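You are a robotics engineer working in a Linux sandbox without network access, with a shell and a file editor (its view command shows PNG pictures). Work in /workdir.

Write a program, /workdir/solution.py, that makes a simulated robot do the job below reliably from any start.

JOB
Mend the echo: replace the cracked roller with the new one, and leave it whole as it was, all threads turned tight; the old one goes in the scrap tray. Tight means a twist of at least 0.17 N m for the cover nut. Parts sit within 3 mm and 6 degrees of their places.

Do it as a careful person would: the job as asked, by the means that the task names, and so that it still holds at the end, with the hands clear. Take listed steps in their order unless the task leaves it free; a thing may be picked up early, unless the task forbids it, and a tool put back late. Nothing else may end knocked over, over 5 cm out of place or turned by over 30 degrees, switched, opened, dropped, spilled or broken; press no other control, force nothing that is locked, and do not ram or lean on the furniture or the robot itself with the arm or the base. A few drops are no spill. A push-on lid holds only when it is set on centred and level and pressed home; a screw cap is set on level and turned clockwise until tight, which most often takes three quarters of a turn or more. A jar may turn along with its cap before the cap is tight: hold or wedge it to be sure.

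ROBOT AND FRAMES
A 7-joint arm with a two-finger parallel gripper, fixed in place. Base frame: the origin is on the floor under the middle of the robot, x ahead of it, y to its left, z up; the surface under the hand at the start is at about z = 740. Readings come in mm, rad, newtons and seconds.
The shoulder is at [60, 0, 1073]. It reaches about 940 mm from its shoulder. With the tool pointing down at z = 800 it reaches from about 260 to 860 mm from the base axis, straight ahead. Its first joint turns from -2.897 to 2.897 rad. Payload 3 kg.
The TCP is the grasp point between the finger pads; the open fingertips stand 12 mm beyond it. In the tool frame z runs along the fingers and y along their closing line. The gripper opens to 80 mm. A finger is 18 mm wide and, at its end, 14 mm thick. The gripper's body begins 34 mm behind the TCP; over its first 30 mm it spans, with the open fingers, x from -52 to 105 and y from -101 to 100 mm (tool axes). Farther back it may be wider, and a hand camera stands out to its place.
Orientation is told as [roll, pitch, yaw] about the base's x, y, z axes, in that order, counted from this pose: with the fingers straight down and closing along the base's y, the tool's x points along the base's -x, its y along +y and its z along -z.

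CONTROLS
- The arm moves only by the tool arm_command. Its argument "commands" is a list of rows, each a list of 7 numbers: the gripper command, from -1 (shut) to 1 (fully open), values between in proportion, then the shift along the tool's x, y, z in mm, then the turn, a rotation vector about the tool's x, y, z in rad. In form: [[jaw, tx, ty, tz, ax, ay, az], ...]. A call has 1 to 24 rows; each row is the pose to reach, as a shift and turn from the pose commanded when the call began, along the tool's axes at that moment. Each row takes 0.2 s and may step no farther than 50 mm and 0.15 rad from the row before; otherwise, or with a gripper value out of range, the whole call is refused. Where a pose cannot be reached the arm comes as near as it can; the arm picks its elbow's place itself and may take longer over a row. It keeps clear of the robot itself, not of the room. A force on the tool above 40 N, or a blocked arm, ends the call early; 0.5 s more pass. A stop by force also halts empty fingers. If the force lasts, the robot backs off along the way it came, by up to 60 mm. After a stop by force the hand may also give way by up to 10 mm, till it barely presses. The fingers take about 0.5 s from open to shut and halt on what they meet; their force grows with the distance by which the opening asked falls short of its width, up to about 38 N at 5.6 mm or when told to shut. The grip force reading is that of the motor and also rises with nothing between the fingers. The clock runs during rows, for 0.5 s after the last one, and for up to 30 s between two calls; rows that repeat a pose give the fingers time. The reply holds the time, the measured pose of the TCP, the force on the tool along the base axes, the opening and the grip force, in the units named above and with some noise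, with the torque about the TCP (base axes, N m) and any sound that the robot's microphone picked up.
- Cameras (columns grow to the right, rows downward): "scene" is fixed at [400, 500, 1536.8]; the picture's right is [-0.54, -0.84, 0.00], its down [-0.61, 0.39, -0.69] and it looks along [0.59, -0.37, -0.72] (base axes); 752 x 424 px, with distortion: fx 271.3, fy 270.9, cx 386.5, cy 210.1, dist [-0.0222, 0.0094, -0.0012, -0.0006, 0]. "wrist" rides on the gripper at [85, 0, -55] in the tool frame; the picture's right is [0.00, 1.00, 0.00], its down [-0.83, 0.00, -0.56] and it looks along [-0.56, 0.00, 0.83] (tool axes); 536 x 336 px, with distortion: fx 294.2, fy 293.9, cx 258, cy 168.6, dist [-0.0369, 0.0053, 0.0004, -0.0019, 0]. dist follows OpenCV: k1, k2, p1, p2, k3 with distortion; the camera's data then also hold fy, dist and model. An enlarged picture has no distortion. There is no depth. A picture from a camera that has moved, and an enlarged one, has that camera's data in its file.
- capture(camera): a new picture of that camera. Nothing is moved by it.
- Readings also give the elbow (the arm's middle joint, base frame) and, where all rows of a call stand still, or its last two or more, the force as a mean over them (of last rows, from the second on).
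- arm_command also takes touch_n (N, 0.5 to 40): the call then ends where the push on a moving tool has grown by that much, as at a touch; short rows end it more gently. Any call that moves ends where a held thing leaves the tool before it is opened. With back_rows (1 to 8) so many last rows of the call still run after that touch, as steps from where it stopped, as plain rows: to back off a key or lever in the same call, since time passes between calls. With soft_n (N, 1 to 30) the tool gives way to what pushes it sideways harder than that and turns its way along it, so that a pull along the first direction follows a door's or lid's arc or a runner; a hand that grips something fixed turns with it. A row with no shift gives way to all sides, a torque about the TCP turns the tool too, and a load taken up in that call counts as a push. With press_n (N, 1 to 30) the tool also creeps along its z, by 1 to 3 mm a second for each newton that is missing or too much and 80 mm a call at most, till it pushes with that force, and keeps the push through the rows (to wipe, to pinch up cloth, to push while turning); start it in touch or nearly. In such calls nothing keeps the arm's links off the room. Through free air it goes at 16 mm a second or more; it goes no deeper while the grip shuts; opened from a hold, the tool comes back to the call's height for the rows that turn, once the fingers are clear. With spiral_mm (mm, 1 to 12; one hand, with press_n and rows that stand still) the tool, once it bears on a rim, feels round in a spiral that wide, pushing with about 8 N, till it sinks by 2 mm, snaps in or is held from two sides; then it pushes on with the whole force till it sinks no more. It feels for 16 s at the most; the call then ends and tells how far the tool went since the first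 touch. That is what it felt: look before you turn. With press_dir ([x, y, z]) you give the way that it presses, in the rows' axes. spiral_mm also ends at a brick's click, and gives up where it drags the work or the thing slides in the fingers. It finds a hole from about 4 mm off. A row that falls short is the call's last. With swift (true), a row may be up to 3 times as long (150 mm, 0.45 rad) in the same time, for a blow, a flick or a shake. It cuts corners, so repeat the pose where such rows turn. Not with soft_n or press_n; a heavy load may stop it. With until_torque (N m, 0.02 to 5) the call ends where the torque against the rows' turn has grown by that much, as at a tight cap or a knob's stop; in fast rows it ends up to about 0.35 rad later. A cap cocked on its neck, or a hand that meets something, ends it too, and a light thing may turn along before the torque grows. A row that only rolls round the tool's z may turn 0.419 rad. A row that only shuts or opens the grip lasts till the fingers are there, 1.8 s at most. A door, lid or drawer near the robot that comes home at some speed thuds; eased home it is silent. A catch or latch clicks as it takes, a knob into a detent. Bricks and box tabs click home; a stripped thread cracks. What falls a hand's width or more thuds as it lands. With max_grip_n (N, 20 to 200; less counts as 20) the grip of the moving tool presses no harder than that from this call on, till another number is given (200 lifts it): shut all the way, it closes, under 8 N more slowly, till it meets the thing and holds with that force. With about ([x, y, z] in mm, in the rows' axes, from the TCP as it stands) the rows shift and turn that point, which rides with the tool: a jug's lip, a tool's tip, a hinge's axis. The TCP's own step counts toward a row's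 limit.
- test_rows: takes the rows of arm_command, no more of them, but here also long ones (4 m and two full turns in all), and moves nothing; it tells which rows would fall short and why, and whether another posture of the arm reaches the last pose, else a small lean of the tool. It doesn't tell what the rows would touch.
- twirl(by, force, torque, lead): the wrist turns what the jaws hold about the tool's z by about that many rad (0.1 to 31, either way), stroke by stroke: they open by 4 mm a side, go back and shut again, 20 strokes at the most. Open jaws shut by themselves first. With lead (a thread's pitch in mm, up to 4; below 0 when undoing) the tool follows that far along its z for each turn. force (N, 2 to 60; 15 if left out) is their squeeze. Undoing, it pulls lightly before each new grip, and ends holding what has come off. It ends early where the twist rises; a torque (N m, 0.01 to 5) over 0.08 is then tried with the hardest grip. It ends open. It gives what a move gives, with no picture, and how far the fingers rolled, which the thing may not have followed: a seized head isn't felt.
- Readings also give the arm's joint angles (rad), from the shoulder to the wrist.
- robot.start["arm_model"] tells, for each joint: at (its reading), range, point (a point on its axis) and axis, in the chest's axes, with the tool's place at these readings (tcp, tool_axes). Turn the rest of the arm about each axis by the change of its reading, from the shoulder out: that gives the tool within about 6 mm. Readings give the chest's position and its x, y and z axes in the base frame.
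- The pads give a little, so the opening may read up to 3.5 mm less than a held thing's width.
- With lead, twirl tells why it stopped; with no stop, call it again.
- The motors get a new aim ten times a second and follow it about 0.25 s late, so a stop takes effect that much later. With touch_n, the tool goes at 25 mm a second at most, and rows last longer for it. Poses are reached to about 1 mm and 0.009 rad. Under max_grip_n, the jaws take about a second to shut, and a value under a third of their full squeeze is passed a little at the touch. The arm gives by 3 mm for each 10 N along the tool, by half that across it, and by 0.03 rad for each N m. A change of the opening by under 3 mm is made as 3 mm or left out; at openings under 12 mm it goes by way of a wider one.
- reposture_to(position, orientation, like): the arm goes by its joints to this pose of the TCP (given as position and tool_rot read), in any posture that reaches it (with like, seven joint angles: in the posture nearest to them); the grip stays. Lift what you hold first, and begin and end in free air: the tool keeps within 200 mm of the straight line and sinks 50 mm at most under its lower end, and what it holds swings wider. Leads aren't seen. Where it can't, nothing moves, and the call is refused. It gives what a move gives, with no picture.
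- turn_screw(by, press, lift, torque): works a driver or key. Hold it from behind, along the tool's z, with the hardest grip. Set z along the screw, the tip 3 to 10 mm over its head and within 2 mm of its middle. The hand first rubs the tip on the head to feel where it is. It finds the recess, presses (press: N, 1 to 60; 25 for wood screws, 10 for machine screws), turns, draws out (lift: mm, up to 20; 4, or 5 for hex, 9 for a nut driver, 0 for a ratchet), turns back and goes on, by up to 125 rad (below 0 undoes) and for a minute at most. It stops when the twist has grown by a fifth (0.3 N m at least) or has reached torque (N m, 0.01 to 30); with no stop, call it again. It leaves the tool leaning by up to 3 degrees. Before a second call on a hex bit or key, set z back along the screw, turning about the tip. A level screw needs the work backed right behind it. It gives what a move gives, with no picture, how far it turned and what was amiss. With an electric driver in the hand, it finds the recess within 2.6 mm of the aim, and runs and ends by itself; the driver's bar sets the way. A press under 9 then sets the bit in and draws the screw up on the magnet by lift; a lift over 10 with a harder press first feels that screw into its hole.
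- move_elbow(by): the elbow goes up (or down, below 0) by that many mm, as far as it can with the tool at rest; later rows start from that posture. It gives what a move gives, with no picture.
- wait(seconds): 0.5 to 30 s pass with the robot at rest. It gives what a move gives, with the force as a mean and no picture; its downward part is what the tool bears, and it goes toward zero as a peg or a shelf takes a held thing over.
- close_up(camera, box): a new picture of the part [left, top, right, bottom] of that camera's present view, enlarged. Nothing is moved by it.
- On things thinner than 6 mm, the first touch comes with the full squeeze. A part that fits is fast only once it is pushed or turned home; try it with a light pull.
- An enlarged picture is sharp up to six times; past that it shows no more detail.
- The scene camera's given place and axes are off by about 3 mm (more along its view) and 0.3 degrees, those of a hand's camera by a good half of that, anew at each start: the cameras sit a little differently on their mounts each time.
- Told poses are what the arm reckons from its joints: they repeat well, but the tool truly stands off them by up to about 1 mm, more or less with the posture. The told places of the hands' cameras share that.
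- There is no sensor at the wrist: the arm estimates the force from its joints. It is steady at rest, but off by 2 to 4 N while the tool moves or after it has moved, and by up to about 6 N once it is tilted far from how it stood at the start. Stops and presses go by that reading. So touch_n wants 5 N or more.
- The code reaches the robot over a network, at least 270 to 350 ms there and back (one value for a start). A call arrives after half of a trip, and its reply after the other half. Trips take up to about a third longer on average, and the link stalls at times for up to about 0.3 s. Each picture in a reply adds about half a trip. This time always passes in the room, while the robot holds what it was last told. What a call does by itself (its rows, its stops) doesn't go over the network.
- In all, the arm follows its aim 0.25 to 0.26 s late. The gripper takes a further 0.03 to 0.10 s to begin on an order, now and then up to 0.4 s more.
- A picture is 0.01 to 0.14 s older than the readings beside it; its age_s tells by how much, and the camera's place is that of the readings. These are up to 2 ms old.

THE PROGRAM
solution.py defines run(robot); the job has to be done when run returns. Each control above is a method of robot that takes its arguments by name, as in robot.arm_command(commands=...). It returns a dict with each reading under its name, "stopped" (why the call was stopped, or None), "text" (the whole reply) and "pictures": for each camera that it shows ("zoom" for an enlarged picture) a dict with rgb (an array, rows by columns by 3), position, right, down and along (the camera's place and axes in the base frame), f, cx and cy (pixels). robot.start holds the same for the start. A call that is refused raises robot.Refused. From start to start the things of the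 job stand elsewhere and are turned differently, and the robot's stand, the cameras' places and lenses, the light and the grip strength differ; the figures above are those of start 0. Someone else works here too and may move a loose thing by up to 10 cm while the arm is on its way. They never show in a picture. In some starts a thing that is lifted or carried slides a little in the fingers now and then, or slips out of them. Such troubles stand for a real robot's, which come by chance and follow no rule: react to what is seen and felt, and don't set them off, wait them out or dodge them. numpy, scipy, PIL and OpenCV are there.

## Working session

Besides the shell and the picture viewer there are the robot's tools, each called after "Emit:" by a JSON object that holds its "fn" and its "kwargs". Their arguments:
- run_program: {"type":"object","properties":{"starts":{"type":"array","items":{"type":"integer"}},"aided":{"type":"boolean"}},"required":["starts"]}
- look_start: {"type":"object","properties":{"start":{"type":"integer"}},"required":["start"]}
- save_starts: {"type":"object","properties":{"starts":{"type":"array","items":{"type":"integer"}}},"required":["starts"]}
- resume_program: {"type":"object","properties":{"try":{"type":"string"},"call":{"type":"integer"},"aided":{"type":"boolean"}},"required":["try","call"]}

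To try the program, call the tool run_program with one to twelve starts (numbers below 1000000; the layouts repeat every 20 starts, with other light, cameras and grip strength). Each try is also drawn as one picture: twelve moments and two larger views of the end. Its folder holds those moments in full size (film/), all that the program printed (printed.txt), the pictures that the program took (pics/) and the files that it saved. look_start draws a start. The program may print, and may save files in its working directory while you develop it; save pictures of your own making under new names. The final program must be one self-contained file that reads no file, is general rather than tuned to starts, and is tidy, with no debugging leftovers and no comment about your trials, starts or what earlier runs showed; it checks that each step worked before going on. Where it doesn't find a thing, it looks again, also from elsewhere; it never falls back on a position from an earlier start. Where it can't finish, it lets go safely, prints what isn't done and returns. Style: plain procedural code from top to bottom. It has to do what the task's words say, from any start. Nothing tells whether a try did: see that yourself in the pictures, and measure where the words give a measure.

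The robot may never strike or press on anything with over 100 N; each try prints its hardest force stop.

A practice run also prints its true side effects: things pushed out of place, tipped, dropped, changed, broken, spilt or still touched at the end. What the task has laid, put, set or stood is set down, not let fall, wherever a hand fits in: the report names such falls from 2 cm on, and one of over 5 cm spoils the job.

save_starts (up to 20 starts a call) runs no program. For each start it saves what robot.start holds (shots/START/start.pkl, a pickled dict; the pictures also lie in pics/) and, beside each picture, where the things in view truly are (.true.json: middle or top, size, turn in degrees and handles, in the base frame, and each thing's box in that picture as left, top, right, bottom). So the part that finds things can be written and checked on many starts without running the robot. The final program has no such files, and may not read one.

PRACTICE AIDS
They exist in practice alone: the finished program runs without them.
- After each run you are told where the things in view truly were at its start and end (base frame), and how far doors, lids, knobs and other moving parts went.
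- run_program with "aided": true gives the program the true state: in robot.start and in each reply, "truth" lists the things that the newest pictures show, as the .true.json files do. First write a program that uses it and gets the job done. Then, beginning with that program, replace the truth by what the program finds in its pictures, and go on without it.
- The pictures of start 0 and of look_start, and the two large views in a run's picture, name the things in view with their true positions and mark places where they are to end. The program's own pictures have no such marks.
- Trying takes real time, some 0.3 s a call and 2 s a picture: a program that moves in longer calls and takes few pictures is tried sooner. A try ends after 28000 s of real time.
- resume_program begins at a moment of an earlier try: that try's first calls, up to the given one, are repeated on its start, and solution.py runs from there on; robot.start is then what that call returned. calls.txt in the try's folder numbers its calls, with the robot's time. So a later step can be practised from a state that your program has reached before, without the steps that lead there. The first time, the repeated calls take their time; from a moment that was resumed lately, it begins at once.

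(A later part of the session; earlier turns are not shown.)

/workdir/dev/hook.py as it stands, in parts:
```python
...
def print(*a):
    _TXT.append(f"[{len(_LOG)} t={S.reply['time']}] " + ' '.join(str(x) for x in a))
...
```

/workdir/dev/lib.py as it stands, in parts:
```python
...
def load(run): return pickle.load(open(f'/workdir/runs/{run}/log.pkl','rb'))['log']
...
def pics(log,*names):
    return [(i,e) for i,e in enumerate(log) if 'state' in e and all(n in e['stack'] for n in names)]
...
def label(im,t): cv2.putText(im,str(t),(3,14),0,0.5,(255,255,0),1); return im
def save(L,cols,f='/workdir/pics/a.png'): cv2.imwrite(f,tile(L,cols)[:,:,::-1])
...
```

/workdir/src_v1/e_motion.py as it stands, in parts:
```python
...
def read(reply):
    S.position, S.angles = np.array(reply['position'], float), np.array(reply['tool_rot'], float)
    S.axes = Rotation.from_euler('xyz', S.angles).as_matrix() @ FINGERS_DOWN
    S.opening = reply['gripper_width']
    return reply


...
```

```bash
cd /workdir; cat src/e_motion.py; cat src/f_job.py
```

```text
# ---------------------------------------------------------------- the arm

def read(reply):
    S.position, S.angles = np.array(reply['position'], float), np.array(reply['tool_rot'], float)
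    S.axes = Rotation.from_euler('xyz', S.angles).as_matrix() @ FINGERS_DOWN
    S.opening = reply['gripper_width']
    return reply


def jaw_for(opening):
    return float(np.clip(opening / 40 - 1, -1, 1))


def send(rows, **options):
    """Run rows and keep track of the pose that is commanded. Tells whether they ran to their end."""
    S.reply = read(S.robot.arm_command(commands=[[float(value) for value in row] for row in rows], **options))
    S.jaw = rows[-1][0]
    done = not S.reply['stopped'] and 'out of reach' not in S.reply['text']
    if done and 'press_n' not in options:
        S.aim = S.aim + S.aim_axes @ rows[-1][1:4]
        S.aim_axes = S.aim_axes @ Rotation.from_rotvec(rows[-1][4:7]).as_matrix()
    else:
        S.aim, S.aim_axes = S.position, S.axes
    return done


def move(target, yaw=None, pitch=None, opening=None, step=40.0, **options):
    """Go to a pose in a straight line, turning the way that the wrist allows. Tells whether it got there."""
    jaw = S.jaw if opening is None else jaw_for(opening)
    while True:
        angles = Rotation.from_matrix(S.aim_axes @ FINGERS_DOWN).as_euler('xyz')
        turn = np.array([-angles[0], 0.0 if pitch is None else pitch - angles[1], 0.0])
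        if yaw is not None:
            turn[2] = (wrist_turn(yaw, target) - wrist_turn(angles[2], S.aim)
                       + wrap(azimuth(target) - azimuth(S.aim)))
        shift = S.aim_axes.T @ (target - S.aim)
        count = int(max(1, np.ceil(np.linalg.norm(shift) / step), np.ceil(np.linalg.norm(turn) / 0.14)))
        rows = []
        for share in np.arange(1, min(count, 20) + 1) / count:
            axes = Rotation.from_euler('xyz', angles + share * turn).as_matrix() @ FINGERS_DOWN
            rows.append([jaw, *(share * shift), *Rotation.from_matrix(S.aim_axes.T @ axes).as_rotvec()])
        done = send(rows, **options)
        if count <= 20 or not done:
            return done


def rise(z, **options):
    return move(at_height(S.aim, z), **options)


def travel(target, yaw, pitch=0.0, opening=None, z=TRAVEL_Z):
    """Go up, over and down to a pose."""
    z = max(z, target[2]) + 70 * abs(pitch)
    step = 40.0 if S.held is None else 28.0
    return ((S.aim[2] > z - 5 or rise(z, step=step))
            and move(at_height(target, z), yaw, pitch, opening, step)
            and (target[2] > z - 0.5 or move(target, yaw, pitch, step=step)))


def steer(target, yaw, pitch=0.0, **options):
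    """A short move that also takes out what the arm now stands off its commanded pose."""
    return move(target + (S.aim - S.position) * [1, 1, 0], yaw + wrap(yaw_of(S.aim_axes) - yaw_of(S.axes)), pitch,
                **options)


def set_grip(opening, **options):
    return send([[jaw_for(opening), 0, 0, 0, 0, 0, 0]], **options)


def look():
    return view_of(S.robot.capture(camera='wrist')['pictures']['wrist'])


def look_closely(point, zoom):
    """An enlarged picture round a point."""
    known = S.first_view
    middle = project(known, known.position + known.axes @ S.axes.T @ (point - S.position))
    size = np.array(known.grey.shape[::-1])
    corner = np.clip(middle - size / zoom / 2, 0, size - size / zoom)
    box = [int(value) for value in (*corner, *(corner + size / zoom))]
    return view_of(S.robot.close_up(camera='wrist', box=box)['pictures']['zoom'])


# ---------------------------------------------------------------- looking for things

def survey(angle, reach=490.0):
    travel(at_height(SHOULDER + reach * heading(angle)[:2], 1070.0), angle, 0.33, 80)
    return look()


def find_echo(scene):
    """Find the echo, measure it and the hand camera's mounting, and return the views from high up."""
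    hint = azimuth(deck_candidates([scene, S.first_view], 1)[0])
    for middle in (hint, azimuth(S.position), hint + 1.0, hint - 1.0):
        views = [survey(middle + side) for side in (-0.4, 0.0, 0.4)]
        pose, share = find_deck(views)
        if share > 0.6:
            break
    else:
        raise Unfinished('the echo was not found')
    S.echo = face_front(views, pose)
    for yaw, z, back in ((S.echo[2] + np.pi / 2, 980, 50), (azimuth(pose) + 2.35, 910, 50),
                         (azimuth(pose) + 0.8, 910, 40), (azimuth(pose) - 0.8, 910, 50)):
        travel(at_height(pose, z) - back * heading(yaw), yaw)
        views.append(look())
    share = calibrate(views)
    print('calibrated', S.echo, S.mount, share)
    if share < 0.55:
        raise Unfinished('the echo could not be measured')
    return views[:4]


def check_echo(view):
    """Measure the echo anew in a view from nearby."""
    pose, share, found = fit_edges([view], deck_outline, S.echo, (2, 2, 0.02), (8, 4, 2))
    print('  echo', (pose - S.echo) * [1, 1, 57.3], round(share, 2), found)
    if share > 0.4 and found > 30:
        S.echo = pose


def measure(view, item, half):
    """Look for a part within half (mm) of where it was, and note its exact place. Returns the match's score."""
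    part = item.part
    turns = np.arange(-0.06, 0.07, 0.015) if part is COVER else [0.0]
    score, top, axes = best_match(view, part, square_grid(item.top, half, 1.0, item.top[2]),
                                  [turn_z(turn) @ item.axes for turn in turns], 1.0)
    if top is None:
        return 0.0
    pixel = view.focal[0] / np.linalg.norm(top - eye_of(view))

    def placed(numbers, view):
        return outline_of(part, top + at_height(numbers, 0.0), turn_z(numbers[2]) @ axes, view)

    numbers, share, _ = fit_edges([view], placed, (0, 0, 0), (1, 1, 0.02), (max(3, round(1.2 * pixel)), max(2, round(0.5 * pixel))))
    print('  measure', item.name, round(score, 2), round(share, 2), top + at_height(numbers, 0.0) - item.top, numbers)
    if score > 0.3:
        item.top, item.axes = top + at_height(numbers, 0.0), turn_z(numbers[2]) @ axes
    return score


def find_new_roller(views):
    tops = square_grid(S.echo, 600, 2.5, TABLE_Z + ROLLER.height).reshape(-1, 3)
    tops = tops[map_value(S.on_table, tops) & (map_value(S.room, tops) < 1) & (echo_distance(tops) > 10)]
    score, top, _ = max((best_match(view, ROLLER, tops, [np.eye(3)], 2.5) for view in views), key=lambda m: m[0])
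    if score < 0.65:
        raise Unfinished('the new roller was not found')
    return top


# ---------------------------------------------------------------- taking and setting down

def holds(part):
    return abs(S.opening - part.width) < 3 and S.reply['grasp_force'] > 5


def close_on(item):
    set_grip(0, max_grip_n=item.part.squeeze)
    if not holds(item.part):
        raise Unfinished(f'no hold on {item.name} {S.opening}')
    S.held = item
    S.held_top, S.held_axes = S.axes.T @ (item.top - S.position) * [1, 0, 1], S.axes.T @ item.axes


def let_go(opening):
    item, S.held = S.held, None
    item.top, item.axes = S.position + S.axes @ S.held_top, S.axes @ S.held_axes
    set_grip(opening)


def lower_onto(item, yaw, pitch=0.0):
    """Bring the open fingers down round a part."""
    tcp = item.top + (item.part.grip + 4 * abs(pitch)) * UP
    return (steer(tcp + 18 * UP, yaw, pitch, touch_n=10) and steer(tcp, yaw, pitch, touch_n=8))


def pick_up(item):
    part = item.part
    yaw, pitch = choose_grasp(item)
    print('pick', item.name, item.top, round(wrist_turn(yaw, item.top), 2), pitch)
    if not travel(item.top + (100 * UP - 60 * heading(yaw) if part is COVER else 72 * UP), yaw, pitch, part.width + 14):
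        raise Unfinished('travel')
    view = look()
    if part is not COVER:
        view = look_closely(item.top - 5 * UP, 2.5)
    if measure(view, item, 8) < 0.3:
        raise Unfinished('not seen')
    if part is COVER:
        yaw += wrap(2 * (yaw_of(item.axes) - yaw)) / 2
        move(item.top + 60 * UP, yaw)
    if not lower_onto(item, yaw, pitch):
        raise Unfinished('lower')
    close_on(item)
    inspect_held(item)
    return pitch


def inspect_held(item):
    if item.part is COVER:
        look()
    else:
        look_closely(S.position + S.axes @ (S.held_top + [0, 0, 5]), 3)


def pose_for(top, yaw, pitch=0.0):
    """Where the TCP has to be for the held part's top to be at top."""
    return top - tool_axes(yaw, pitch) @ S.held_top


def set_down(top, yaw, pitch=0.0):
    item = S.held
    tcp = pose_for(top, yaw, pitch)
    if not travel(tcp + 45 * UP, yaw, pitch):
        raise Unfinished('travel')
    inspect_held(item)
    move(tcp + 6 * UP, touch_n=6) and move(tcp - 3 * UP, step=1.5, touch_n=6)
    print('  set down', item.name, S.position - tcp)
    let_go(item.part.width + 12)
    item.top[2] = top[2]
    rise(TRAVEL_Z)


def park(item, pitch=0.0):
    top, yaw = item.spot or choose_spot(item)
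    set_down(top, yaw, pitch)
    item.spot = None


# ---------------------------------------------------------------- the steps of the job

def stroke(sense, sink=0.0, **options):
    """Shut the fingers on a nut and turn it half a turn; sense 1 tightens."""
    turns = [[-1, 0, 0, sink, 0, 0, sense * np.pi * k / 8] for k in (1, 2, 3, 4, 5, 6, 7, 8, 8)]
    sinking = [[-1, 0, 0, sink, 0, 0, 0]] if sink else []
    return send([[-1, 0, 0, 0, 0, 0, 0]] + sinking + turns, max_grip_n=200, **options)


def swing_back(tcp, yaw):
    """Let go of the nut and turn back to the start of a stroke."""
    jaw = jaw_for(NUT.width + 9)
    now = yaw_of(S.aim_axes @ FINGERS_DOWN)
    turn = wrist_turn(now, tcp) - wrist_turn(yaw, tcp)
    count = int(np.ceil(abs(turn) / 0.4))
    rows = [[jaw, 0, 0, 0, 0, 0, turn * k / count] for k in range(count + 1)]
    level = Rotation.from_matrix(S.aim_axes.T @ tool_axes(yaw)).as_rotvec()
    return send(rows + [[jaw, *(S.aim_axes.T @ (tcp - S.aim)), *level]])


def is_fast():
    """Whether the gripped nut holds against a light pull."""
    start = S.aim
    if move(start + 5 * UP, touch_n=7):
        return False
    return True


def take_nut_off(item, stud):
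    yaw = azimuth(item.top) + 0.3 - np.pi / 2
    travel(on_echo(stud, 915), yaw, 0.0, NUT.width + 12)
    view = look()
    check_echo(view)
    item.top = on_echo(stud, NUT.seat)
    measure(view, item, 3)
    item.top = on_echo(stud, NUT.seat)
    if not lower_onto(item, yaw):
        raise Unfinished('lower')
    for count in range(1, 31):
        stroke(-1)
        item.top = on_echo(stud, NUT.seat + min(5.0, 0.4 * count))
        if count >= 12:
            S.held, S.held_top, S.held_axes = item, S.axes.T @ (item.top - S.position) * [0, 0, 1], FINGERS_DOWN
            if not is_fast():
                break
            S.held = None
        swing_back(item.top, yaw)
    print('nut off after', count)
    rise(TRAVEL_Z)
    inspect_held(item)
    park(item)


def cover_yaw():
    return min((S.echo[2], S.echo[2] + np.pi), key=lambda yaw: abs(wrist_turn(yaw, S.echo) - 0.6))


def take_off(item, place, yaw):
    part = item.part
    travel(on_echo(place, part.seat + 72) - 55 * heading(yaw) * (part is COVER), yaw, 0.0, part.width + 10)
    view = look()
    check_echo(view)
    move(on_echo(place, part.seat + 72))
    item.top = on_echo(place, part.seat)
    if part is not COVER:
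        view = look_closely(item.top - 5 * UP, 2.5)
    measure(view, item, 3)
    item.top, item.axes = on_echo(place, part.seat), turn_z(yaw)
    if not lower_onto(item, yaw):
        raise Unfinished('lower')
    close_on(item)
    rise(S.aim[2] + part.tip - part.seat + 5, step=6)
    rise(TRAVEL_Z)
    if not holds(part):
        raise Unfinished('lost')
    inspect_held(item)


def tray_pose():
    """Where and how the hand best lowers the roller into the tray."""
    options = []
    for yaw in S.tray.yaw + np.arange(0, 2 * np.pi, np.pi / 24):
        tops = square_grid(S.tray.middle, 24, 6.0, TABLE_Z + 4 + ROLLER.height).reshape(-1, 3)
        inside = at_height(S.tray.middle, 0.0)
        points = finger_points(tops, yaw, ROLLER.width + 4)
        room = np.minimum(45 - abs((points - inside) @ turn_z(S.tray.yaw))[..., :2].max((-1, -2)),
                          45 - ROLLER.radius - abs((tops - inside) @ turn_z(S.tray.yaw))[..., :2].max(-1))
        cost = hand_cost(tops, yaw) + 100 * (room < 2) + 2 * np.maximum(0, 10 - room) + 0.05 * np.linalg.norm((tops - inside)[:, :2], axis=-1)
        options.append((cost.min(), yaw, *tops[np.argmin(cost)]))
    best = min(options)
    print('tray', best)
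    return np.array(best[2:]), best[1]


def scrap(item):
    top, yaw = tray_pose()
    travel(at_height(S.tray.middle, TRAVEL_Z + 10), yaw)
    tray = find_tray(look())
    print('  tray', tray, S.tray)
    if tray is None or not tray.whole:
        raise Unfinished('tray')
    S.tray = tray
    set_down(*tray_pose())


def put_on(item, place, yaw):
    part = item.part
    travel(pose_for(on_echo(place, part.tip + 10), yaw), yaw)
    check_echo(look())
    inspect_held(item)
    if part is COVER:
        yaw += wrap(2 * (S.echo[2] - yaw)) / 2
    steer(pose_for(on_echo(place, part.tip + 6), yaw), yaw)
    steer(pose_for(on_echo(place, part.tip + 2.5), yaw), yaw)
    print('  over', item.name, S.position - pose_for(on_echo(place, part.tip + 2.5), yaw), wrap(S.angles[2] - yaw), S.angles[:2])
    seat = pose_for(on_echo(place, part.seat + (5 if part is NUT else 0)), yaw)
    steer(seat - 3 * UP, yaw, touch_n=6)
    print('  touch', S.position - seat)
    if S.position[2] > seat[2] + 2 or part is CAP:
        send([[-1, 0, 0, 0, 0, 0, 0]] * 4, press_n=12 if part is CAP else 8, spiral_mm=4)
        print('  spiral', S.position - seat, S.reply['text'][-300:])
    if S.position[2] > seat[2] + 2:
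        raise Unfinished('not on')


def twist():
    return -np.mean([read(S.robot.wait(seconds=0.5))['moment'][2] for _ in range(4)])


def screw_on(item, stud):
    yaw = azimuth(on_echo(stud, 0)) + 0.3 + np.pi / 2
    put_on(item, stud, yaw)
    S.held = None
    for count in range(1, 15):
        start = S.angles[2]
        done = stroke(1, 1.0 if count < 3 else 0.0, until_torque=0.22)
        print('  stroke', count, done, round(wrap(start - S.angles[2] - 1.5) + 1.5, 2), S.reply['moment'], S.reply['wrist_force'])
        swing_back(on_echo(stud, max(NUT.seat, NUT.seat + 5 - 0.4 * count)), yaw)
    item.top = on_echo(stud, NUT.seat)
    rise(915)
    look()


def mend(scene):
    views = find_echo(scene)
    map_table(views)
    S.tray = max((tray for tray in map(find_tray, views) if tray), key=lambda tray: (tray.whole, tray.area))
    nuts = [new_item('cover nut', NUT, on_echo(stud, NUT.seat)) for stud in STUDS]
    cover = new_item('head cover', COVER, on_echo(COVER_MIDDLE, COVER.seat), cover_yaw())
    cap = new_item('roller cap', CAP, on_echo(SPINDLE, CAP.seat))
    old = new_item('cracked roller', ROLLER, on_echo(SPINDLE, ROLLER.seat))
    new = new_item('new roller', ROLLER, find_new_roller(views))
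    S.items = [cover, *nuts, cap, old, new]
    for item in (cover, *nuts, cap):
        item.spot = choose_spot(item)
    facing = S.echo[2] + np.pi / 2
    for nut, stud in zip(nuts, STUDS):
        take_nut_off(nut, stud)
    take_off(cover, COVER_MIDDLE, cover_yaw())
    park(cover)
    take_off(cap, SPINDLE, facing)
    park(cap)
    take_off(old, SPINDLE, facing)
    scrap(old)
    pitch = pick_up(new)
    if pitch:
        park(new, pitch)
        pick_up(new)
    put_on(new, SPINDLE, facing)
    let_go(40)
    pick_up(cap)
    put_on(cap, SPINDLE, facing)
    let_go(30)
    pick_up(cover)
    put_on(cover, COVER_MIDDLE, cover_yaw())
    let_go(62)
    for nut, stud in zip(nuts, STUDS):
        pick_up(nut)
        screw_on(nut, stud)
    travel(at_height(S.echo, 1000), facing)
    look()


def run(robot):
    S.robot, S.held, S.mount = robot, None, np.zeros(6)
    S.reply = read(robot.start)
    S.aim, S.aim_axes, S.jaw = S.position, S.axes, jaw_for(S.opening)
    S.first_view = view_of(robot.start['pictures']['wrist'])
    try:
        mend(view_of(robot.start['pictures']['scene'], on_hand=False))
    except Unfinished as reason:
        print('Not done:', reason)
        look()
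```

```bash
cd /workdir; cat dev/build.sh; cat dev/hook.py; cat dev/lib.py; cat dev/calls.py; cat dev/held.py; cat dev/t10.py; ls runs | tail -30; ls shots; cat src_v1/d_plan.py
```

```text
#!/bin/sh
cd /workdir; cat src/[a-z]_*.py > dev/core.py
if [ "$1" = final ]; then cp dev/core.py solution.py; else cat dev/core.py dev/hook.py > solution.py; fi
python3 -c "import ast;ast.parse(open('/workdir/solution.py').read())"; wc -l solution.py


# ======== development hook ========
import pickle as _pickle, builtins as _b, sys as _sys, traceback as _tb
np.set_printoptions(precision=2, suppress=True, linewidth=200)
_LOG, _TXT = [], []
def print(*a):
    _TXT.append(f"[{len(_LOG)} t={S.reply['time']}] " + ' '.join(str(x) for x in a))
class _Spy:
    def __init__(self, robot): self._r = robot; self.start = robot.start; self.Refused = robot.Refused
    def __getattr__(self, name):
        def call(**kw):
            r = getattr(self._r, name)(**kw)
            f = _sys._getframe(1); stack = []
            while f and f.f_code.co_name != 'run': stack.append(f.f_code.co_name); f = f.f_back
            e = dict(name=name, kw=kw, reply=dict(r), stack=stack[::-1])
            if name in ('capture', 'close_up'):
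                e['state'] = dict(position=S.position, axes=S.axes, opening=S.opening, mount=np.array(S.mount), echo=getattr(S, 'echo', None),
                    held=getattr(S.held, 'name', None), held_top=getattr(S, 'held_top', None), held_axes=getattr(S, 'held_axes', None),
                    items=[(i.name, np.array(i.top), np.array(i.axes)) for i in getattr(S, 'items', [])])
            _LOG.append(e)
            if r.get('stopped') and 'as much as was asked' not in str(r['stopped']) or r.get('heard') or 'out of reach' in r.get('text', ''):
                print('   !!', '>'.join(stack[::-1][1:]), str(r.get('stopped'))[:110], r.get('heard'), r.get('position'), 'REACH' * ('out of reach' in r['text']))
            return r
        return call
_run = run
def run(robot):
    try:
        _run(_Spy(robot))
    except Exception:
        _TXT.append(_tb.format_exc())
    open('log.txt', 'w').write('\n'.join(_TXT) + '\n')
    _pickle.dump(dict(log=_LOG, start=robot.start), open('log.pkl', 'wb'))
    _b.print(_TXT[-1][-300:] if _TXT else '')
import sys,pickle,time,json,glob,numpy as np
exec(open('/workdir/dev/core.py').read())
sys.path.insert(0,'/workdir/dev'); from vis import grid as tile
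np.set_printoptions(precision=2,suppress=True,linewidth=220)
def load(run): return pickle.load(open(f'/workdir/runs/{run}/log.pkl','rb'))['log']
def restore(e):
    s=e['state']; S.position,S.axes,S.opening,S.mount,S.echo=s['position'],s['axes'],s['opening'],s['mount'],s['echo']
    S.held_top,S.held_axes=s['held_top'],s['held_axes']
    return view_of(next(iter(e['reply']['pictures'].values())))
def pics(log,*names):
    return [(i,e) for i,e in enumerate(log) if 'state' in e and all(n in e['stack'] for n in names)]
def draw(view,outline,k=1,im=None,col=(0,255,0)):
    if im is None: im=cv2.resize((255*(view.rgb/255.)**.7).astype(np.uint8),None,fx=k,fy=k,interpolation=cv2.INTER_CUBIC if k>1 else cv2.INTER_AREA)
    if outline is not None:
        for p,w in zip(project(view,outline[0]),outline[3]):
            if w>0 and abs(p).max()<5000: cv2.circle(im,tuple(((p+.5)*k).astype(int)),1,col,-1)
    return im
def label(im,t): cv2.putText(im,str(t),(3,14),0,0.5,(255,255,0),1); return im
def save(L,cols,f='/workdir/pics/a.png'): cv2.imwrite(f,tile(L,cols)[:,:,::-1])
def truth(e,name): return [t for t in e['reply'].get('truth',[]) if name in t['name']]
import pickle,sys,numpy as np
np.set_printoptions(precision=2,suppress=True,linewidth=220)
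d=pickle.load(open(f'runs/{sys.argv[1]}/log.pkl','rb'))['log']
a,b=int(sys.argv[2]),int(sys.argv[3]); key=sys.argv[4] if len(sys.argv)>4 else None
for i in range(a,min(b,len(d))):
    e=d[i]; r=e['reply']
    if e['name']=='wait': continue
    t=[(t.get('centre'),t.get('yaw'),t.get('tilt')) for t in r.get('truth',[]) if key and key in t['name']]
    if 'position' in r: print(i+1,e['stack'][-3:-1],r['time'],r['position'],r['tool_rot'],'F',r['wrist_force'],'Mz',r['moment'][2],'w',r['gripper_width'],r['grasp_force'],np.array(r['joint angles']) if not key else '',str(r['stopped'] or '')[:18],r.get('heard') or '',*t)
    else: print(i+1,e['name'],*t)
import pickle,sys,numpy as np
from scipy.spatial.transform import Rotation
np.set_printoptions(precision=1,suppress=True,linewidth=220)
# prints the truth of things near the TCP in the tool frame whenever it changes
for run in sys.argv[1:]:
    d=pickle.load(open(f'runs/{run}/log.pkl','rb'))['log']
    print('==',run); last=None
    for i,e in enumerate(d):
        r=e['reply']
        if 'position' not in r or e['stack'][-2] in('stroke',) or 'swing_back' in e['stack']: continue
        p=np.array(r['position']); R=Rotation.from_euler('xyz',r['tool_rot']).as_matrix()@np.diag([-1,1,-1])
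        near=[(t['name'],R.T@(np.array(t['centre'])-p),t['yaw'],t['tilt']) for t in r.get('truth',[]) if 'yaw' in t and 'centre' in t and 'echo' not in t['name'] and 'tray' not in t['name']]
        near=[n for n in near if np.linalg.norm(n[1])<30]
        near.sort(key=lambda n:np.linalg.norm(n[1]))
        if r['grasp_force']>5 and near and r['gripper_width']>5:
            n=near[0]; dy=((n[2]-np.degrees(r['tool_rot'][2]))+90)%180-90
            if last is None or last[0]!=n[0] or np.linalg.norm(last[1]-n[1])>1.6 or abs(last[3]-n[3])>1 :
                print(' ' if last is None or last[0]!=n[0] else '*',i,'>'.join(e['stack'][1:4]),r['time'],n[0],n[1],'yaw',round(dy),'tilt',n[3],'w',r['gripper_width'],r['grasp_force'])
                last=n
        else: last=None
        if 'left the tool' in str(r['stopped']): print('LEFT',i,r['time'],p,r['gripper_width'],r['grasp_force'],r.get('heard'))
exec(open('/workdir/dev/lib.py').read())
R={}
L=[]
for run in sorted(glob.glob('runs/017_start*')):
    run=run[5:]; log=load(run)
    for i,e in pics(log,'inspect_held'):
        s=e['state']; n=s['held']
        if not n: continue
        v=restore(e); part={'cover nut':NUT,'head cover':COVER,'roller cap':CAP}.get(n,ROLLER)
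        T=[t for t in truth(e,n) if 'yaw' in t]
        if not T: continue
        t=min(T,key=lambda t:np.linalg.norm(np.array(t['centre'])-v.position))
        if np.linalg.norm(np.array(t['centre'])-v.position)>30: continue
        axes=v.axes@s['held_axes']
        if part is NUT: axes=np.eye(3)
        mid=v.position+v.axes@s['held_top']-axes[:,2]*part.height/2
        x,y,z=v.axes.T
        if part is COVER: axes=v.axes@FINGERS_DOWN
        t0=time.time(); m0=mid; mid=mid+float(sys.argv[1])*(np.random.uniform(-1,1)*x+np.random.uniform(-1,1)*z)
        sc,m,a=fit_pose([v],part,mid,axes,freedom_of([y,(12 if part is COVER else 7)*x,(20 if part is COVER else 7)*z],[(0.15 if part is COVER else 0.3)*y]))
        err=v.axes.T@(m-t['centre']); e0=v.axes.T@(m0-t['centre']); tilt=np.degrees(np.arcsin(a[:,2]@x*1.0-axes[:,2]@x))
        R.setdefault(n,[]).append([sc,err[0],err[2],tilt,e0[0],e0[2],t['tilt'],time.time()-t0])
        if abs(err[[0,2]]).max()>2.5 or abs(abs(tilt)-t['tilt'])>4:
            if len(L)<6: print(run,i,n,np.array(R[n][-1]))
            L.append(label(cv2.resize(draw(v,part_outline(part,m,a,v),1),(400,251)),f'{run[4:]} {i}'))
for n,r in R.items():
    r=np.array(r); print(n,len(r),'min score',r[:,0].min(),'\n med',np.median(r,0),'\n std',r.std(0))
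print(len(L))
if L: save(L[:16],4)
013_start8
014_start3
015_start20
015_start22
015_start23
015_start24
015_start26
015_start27
015_start29
015_start30
015_start32
015_start35
015_start37
015_start39
016_start22
016_start23
016_start37
016_start39
017_start40
017_start41
017_start42
017_start44
017_start45
017_start46
017_start47
017_start48
017_start49
017_start50
017_start51
017_start52
0
1
10
11
12
13
14
15
16
17
18
19
2
3
4
5
6
7
8
9
# ---------------------------------------------------------------- room for the hand

HAND_BODY = np.array([(x, y, -34.0) for x in np.linspace(-52, 105, 14) for y in np.linspace(-101, 101, 9)])


def new_item(name, part, top=None, yaw=0.0):
    return SimpleNamespace(name=name, part=part, top=top, axes=turn_z(yaw), spot=None)


def yaw_of(axes):
    return np.arctan2(axes[1, 0], axes[0, 0])


def wrist_turn(yaw, point):
    """A tool yaw counted from the arm's direction, within the last joint's range."""
    return wrap(yaw - azimuth(np.asarray(point).T) - 0.785) + 0.785


def item_distance(points, part, top, axes):
    """Level distance from a part that lies at top."""
    offset = (points - top) * [1, 1, 0]
    if part is not COVER:
        return np.linalg.norm(offset, axis=-1) - part.radius
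    return np.linalg.norm(np.maximum(abs(offset @ axes)[..., :2] - (110, 25), 0), axis=-1)


def loose_distance(points, but):
    """Level distance from the tray and from the other parts on the table, and from the spots kept for them."""
    outside = abs((points - at_height(S.tray.middle, 0.0)) @ turn_z(S.tray.yaw))[..., :2] - 50
    distance = np.linalg.norm(np.maximum(outside, 0), axis=-1)
    for item in S.items:
        if item is not but and item.top[2] < DECK_Z:
            distance = np.minimum(distance, item_distance(points, item.part, item.top, item.axes))
        elif item is not but and item.spot is not None:
            distance = np.minimum(distance, item_distance(points, item.part, item.spot[0], turn_z(item.spot[1])))
    return distance


def echo_clearance(points):
    gap, z = echo_distance(points, knobs=0), points[..., 2]
    return np.min([np.maximum(echo_distance(points), z - (DECK_Z - 20)), np.maximum(gap, z - DECK_Z),
                   np.maximum(gap + 10, z - NUT.seat)], axis=0)


def hand_cost(tcps, yaw, pitch=0.0):
    """How bad it is to have the hand's body at each of these places; 100 or more means a collision."""
    body = tcps[:, None] + HAND_BODY @ tool_axes(yaw, pitch).T
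    clearance = np.minimum(echo_clearance(body).min(-1), body[..., 2].min(-1) - TABLE_Z)
    turn = wrist_turn(yaw, tcps)
    return (100 * (clearance < 3) + np.maximum(0, 18 - clearance) + 60 * map_value(S.clutter, body).mean(-1)
            + 100 * (abs(turn - 0.785) > 2.45) + 1.5 * abs(turn - 0.4) + 60 * abs(pitch))


def finger_points(tcps, yaw, opening):
    tips = np.array([(x, side * (opening / 2 + y), 0.0) for x in (-9, 9) for y in (2, 9, 18) for side in (-1, 1)])
    return tcps[:, None] + tips @ tool_axes(yaw).T


def choose_spot(item):
    """A bare spot on the table where the part can be set down and taken again: its top there and the tool's yaw."""
    part = item.part
    tops = square_grid(S.echo, 480, 12.0, TABLE_Z + part.height).reshape(-1, 3)
    tops = tops[(map_value(S.room, tops) > part.radius + 8) & (reach_of(tops) > 320) & (reach_of(tops) < 770)]
    best = np.inf, None, None
    for yaw in np.arange(0, 2 * np.pi, np.pi / 12):
        spine = tops[:, None] + np.linspace(-90, 90, 10)[:, None] * heading(yaw) * (part is COVER)
        fingers = finger_points(tops, yaw, part.width + 14)
        room = np.minimum(map_value(S.room, spine), loose_distance(spine, item) - 10).min(-1) - part.radius
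        finger_room = np.minimum(map_value(S.room, fingers) + 10, loose_distance(fingers, item)).min(-1)
        cost = (hand_cost(tops + part.grip * UP, yaw) + 100 * (room < 2) + 100 * (finger_room < 4)
                + 0.5 * np.maximum(0, 40 - room) + 0.02 * np.linalg.norm(tops - item.top, axis=-1)
                + 0.08 * np.maximum(0, abs(reach_of(tops) - 540) - 150))
        if len(cost) and cost.min() < best[0]:
            best = cost.min(), tops[np.argmin(cost)], yaw
    if best[0] >= 100:
        raise Unfinished(f'there is no room on the table for the {item.name}')
    return best[1:]


def choose_grasp(item):
    """The tool's yaw and lean for taking a part where it lies."""
    tcp = (item.top + item.part.grip * UP)[None]
    yaws = yaw_of(item.axes) + np.arange(0, 2 * np.pi, np.pi if item.part is COVER else np.pi / 36)
    options = []
    for yaw in yaws:
        fingers = finger_points(tcp, yaw, item.part.width + 14)
        room = np.minimum(loose_distance(fingers, item), echo_clearance(fingers - 12 * UP)).min()
        for pitch in (0.0, 0.2, -0.2, 0.35, -0.35, 0.5, -0.5):
            options.append((hand_cost(tcp, yaw, pitch)[0] + 4 * max(0, 12 - room), yaw, pitch))
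    return min(options)[1:]
```

View /workdir/start0/pics/000_scene.png

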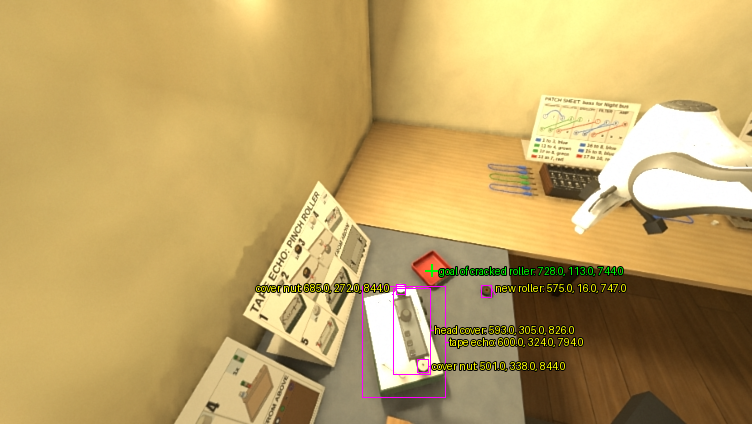

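```bash
cd /workdir; cat dev/vis.py; cat > dev/t13.py <<'E'
exec(open('/workdir/dev/lib.py').read())
log=load(sys.argv[1])
L=[]
for i,e in pics(log):
    p=next(iter(e['reply']['pictures'].values()))['rgb']
    L.append(label(cv2.resize(p,(300,188),interpolation=cv2.INTER_AREA),f"{i} {e['stack'][-3][:12]}"))
print(len(L)); save(L[:36],6)
E
python3 dev/t13.py 017_start40; ls runs/017_start40; cat runs/017_start40/log.txt | cut -c1-150 | head -40
```

```text
import numpy as np, cv2, pickle, json
def project(pic, P):
    d = np.asarray(P, float) - pic['position']
    z = d @ pic['along']; z = np.where(z>1, z, np.nan)
    x = d @ pic['right'] / z; y = d @ pic['down'] / z
    if 'dist' in pic:
        k1,k2,p1,p2,k3 = pic['dist']; r2 = x*x+y*y; s = 1+k1*r2+k2*r2*r2
        x, y = x*s+2*p1*x*y+p2*(r2+2*x*x), y*s+p1*(r2+2*y*y)+2*p2*x*y
    return np.stack([pic['f']*x+pic['cx'], pic.get('fy',pic['f'])*y+pic['cy']],-1)
def ortho(pic, c, yaw, w, h, res, z):
    ex = np.array([np.cos(yaw), np.sin(yaw),0]); ey = np.array([-np.sin(yaw), np.cos(yaw),0])
    u = (np.arange(int(w/res))+.5)*res-w/2; v = h/2-(np.arange(int(h/res))+.5)*res
    P = np.array([c[0],c[1],z]) + u[None,:,None]*ex + v[:,None,None]*ey
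    m = np.nan_to_num(project(pic,P),nan=-10).astype(np.float32)
    return cv2.remap(pic['rgb'], m[...,0], m[...,1], cv2.INTER_LINEAR)
def load(f):
    f=f.replace('.png','')
    j=json.load(open(f+'.json'))
    p={k:(np.array(v) if isinstance(v,list) else v) for k,v in j.items()}
    p['rgb']=cv2.imread(f+'.png')[:,:,::-1].copy()
    return p
def grid(L, cols):
    L=list(L)
    while len(L)%cols: L.append(np.zeros_like(L[0]))
    return np.vstack([np.hstack(L[i:i+cols]) for i in range(0,len(L),cols)])
calls.txt
film
film.png
log.pkl
log.txt
pics
printed.txt
solution.py
[19 t=32.6] calibrated [601.26 328.87  -0.34] [ 0.69  2.36 -0.45 -0.   -0.   -0.  ] 0.8851412944393802
[22 t=39.8]   echo [ 0.04 -0.28  0.02] 0.99 139
[22 t=39.8]   measure cover nut 0.74 0.67 [ 0.07 -0.09  0.  ] [ 0.07 -0.09  0.  ]
[51 t=124.5] nut off after 13
[58 t=135.9]   set down cover nut [ 0.74 -0.17 -0.2 ]
[63 t=143.6]   echo [-0.42  0.39 -0.05] 0.89 73
[63 t=143.6]   measure cover nut 0.76 0.75 [ 0.28 -0.24  0.  ] [ 0.28 -0.24  0.  ]
[89 t=224.3] nut off after 12
[96 t=236.7]   set down cover nut [ 0.44  0.83 -0.09]
[101 t=244.1]   echo [0.17 0.02 0.09] 0.95 155
[102 t=246.6]   measure head cover 0.84 0.87 [-0.07 -0.12  0.  ] [-0.07 -0.12  0.  ]
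[113 t=265.1]   set down head cover [-1.04 -0.28 -0.5 ]
[118 t=272.9]   echo [-0.1  -0.1   0.07] 0.9 118
[120 t=274.5]   measure roller cap 0.9 0.7 [-0.04 -0.03  0.  ] [-0.04 -0.03  0.  ]
[124 t=281.1]    !! take_off>rise>move>send None pop [626.8, 293.3, 845.6] 
[131 t=293.4]   set down roller cap [ 0.23 -0.03  0.5 ]
[136 t=300.3]   echo [-0.18  0.1  -0.04] 0.8 100
[138 t=301.9]   measure cracked roller 0.78 0.73 [ 0.   -0.06  0.  ] [ 0.   -0.06  0.  ]
[144 t=312.2] tray (np.float64(1.964499042432617), np.float64(1.6107750144829476), np.float64(731.9329223632812), np.float64(113.80380249023438), np.f
[147 t=316.4]   tray namespace(middle=array([727.55, 117.35]), yaw=np.float64(0.05258305878155693), area=11403.0, whole=True) namespace(middle=array([
[147 t=316.4] tray (np.float64(1.9740581008878146), np.float64(1.6233793855764536), np.float64(727.5535888671875), np.float64(117.34596252441406), np.
[152 t=325.1]   set down cracked roller [ 0.53 -0.23 -0.2 ]
[154 t=327.8] pick new roller [573.76  16.37 754.  ] 0.4 0.0
[158 t=331.8]   measure new roller 0.97 0.79 [ 0.73 -0.1   0.  ] [-0.27 -0.1   0.  ]
[166 t=345.7]   echo [ 0.1  -0.16 -0.02] 0.84 65
[169 t=348.9]   over new roller [-0.16 -0.64 -0.1 ] -0.0002654026415243038 [ 0.   -0.01]
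[170 t=350.9]   touch [ 0.54  0.16 -0.4 ]
[171 t=352.6] pick roller cap [505.5   52.84 752.  ] 0.41 0.0
[176 t=357.5]   measure roller cap 0.91 0.64 [-0.07  0.59  0.  ] [-0.07 -0.41  0.  ]
[184 t=371.4]   echo [ 0.1   0.09 -0.02] 0.9 63
[187 t=374.6]   over roller cap [ 0.32 -0.37  0.1 ] -0.0002654026415243038 [0. 0.]
[188 t=374.6]    !! put_on>steer>move>send stopped in row 1: the force on the tool changed by as much as was asked; the commanded pose now lies on the
[188 t=376.3]   touch [ 0.22 -0.07 -0.6 ]
[189 t=376.3]    !! put_on>send stopped in row 4: it sank and bears again, or is held from two sides; the commanded pose is now the measured o None [6
[189 t=383.7]   spiral [ 0.22 -0.17 -0.6 ]  the tool's z of: [3.316, -3.491]
the tool went since the first touch: [0.0, -0.1, 0.0]
chest position: [0.1, -0.2, 1073.1]
chest axes: [[1.0, 0.0, 0.0], [0.0, 1.0, 0.0], [0.0, 0.0, 1.0]]
stopped in row 4: it sank and bears again, or is held from two sides; the commanded pose is now the measured one
[190 t=385.0] pick head cover [504.24 136.59 760.  ] -0.55 0.0Traceback (most recent call last):
  File "/workdir/dev/t13.py", line 6, in <module>
    L.append(label(cv2.resize(p,(300,188),interpolation=cv2.INTER_AREA),f"{i} {e['stack'][-3][:12]}"))
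                                                                               ~~~~~~~~~~^^^^
IndexError: list index out of range
```

View /workdir/pics/a.png

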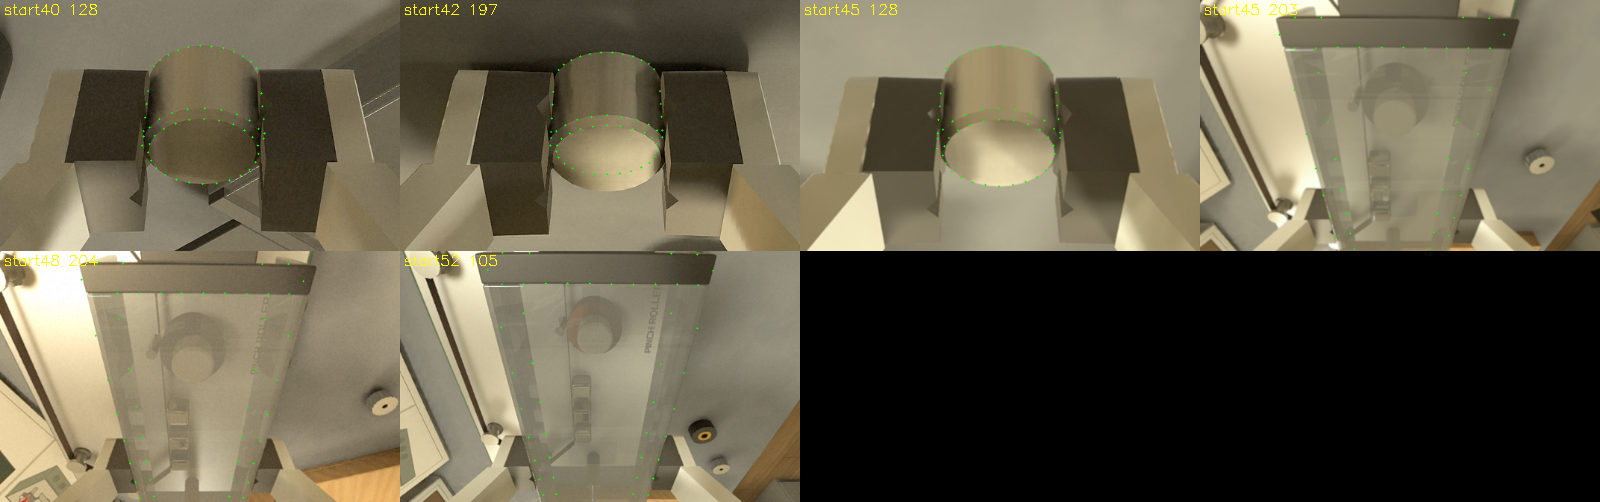

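```bash
cd /workdir; sed -i "s/e\['stack'\]\[-3\]\[:12\]/e['stack'][-3:][0][:12]/" dev/t13.py; python3 dev/t13.py 017_start40
```

```text
52
```

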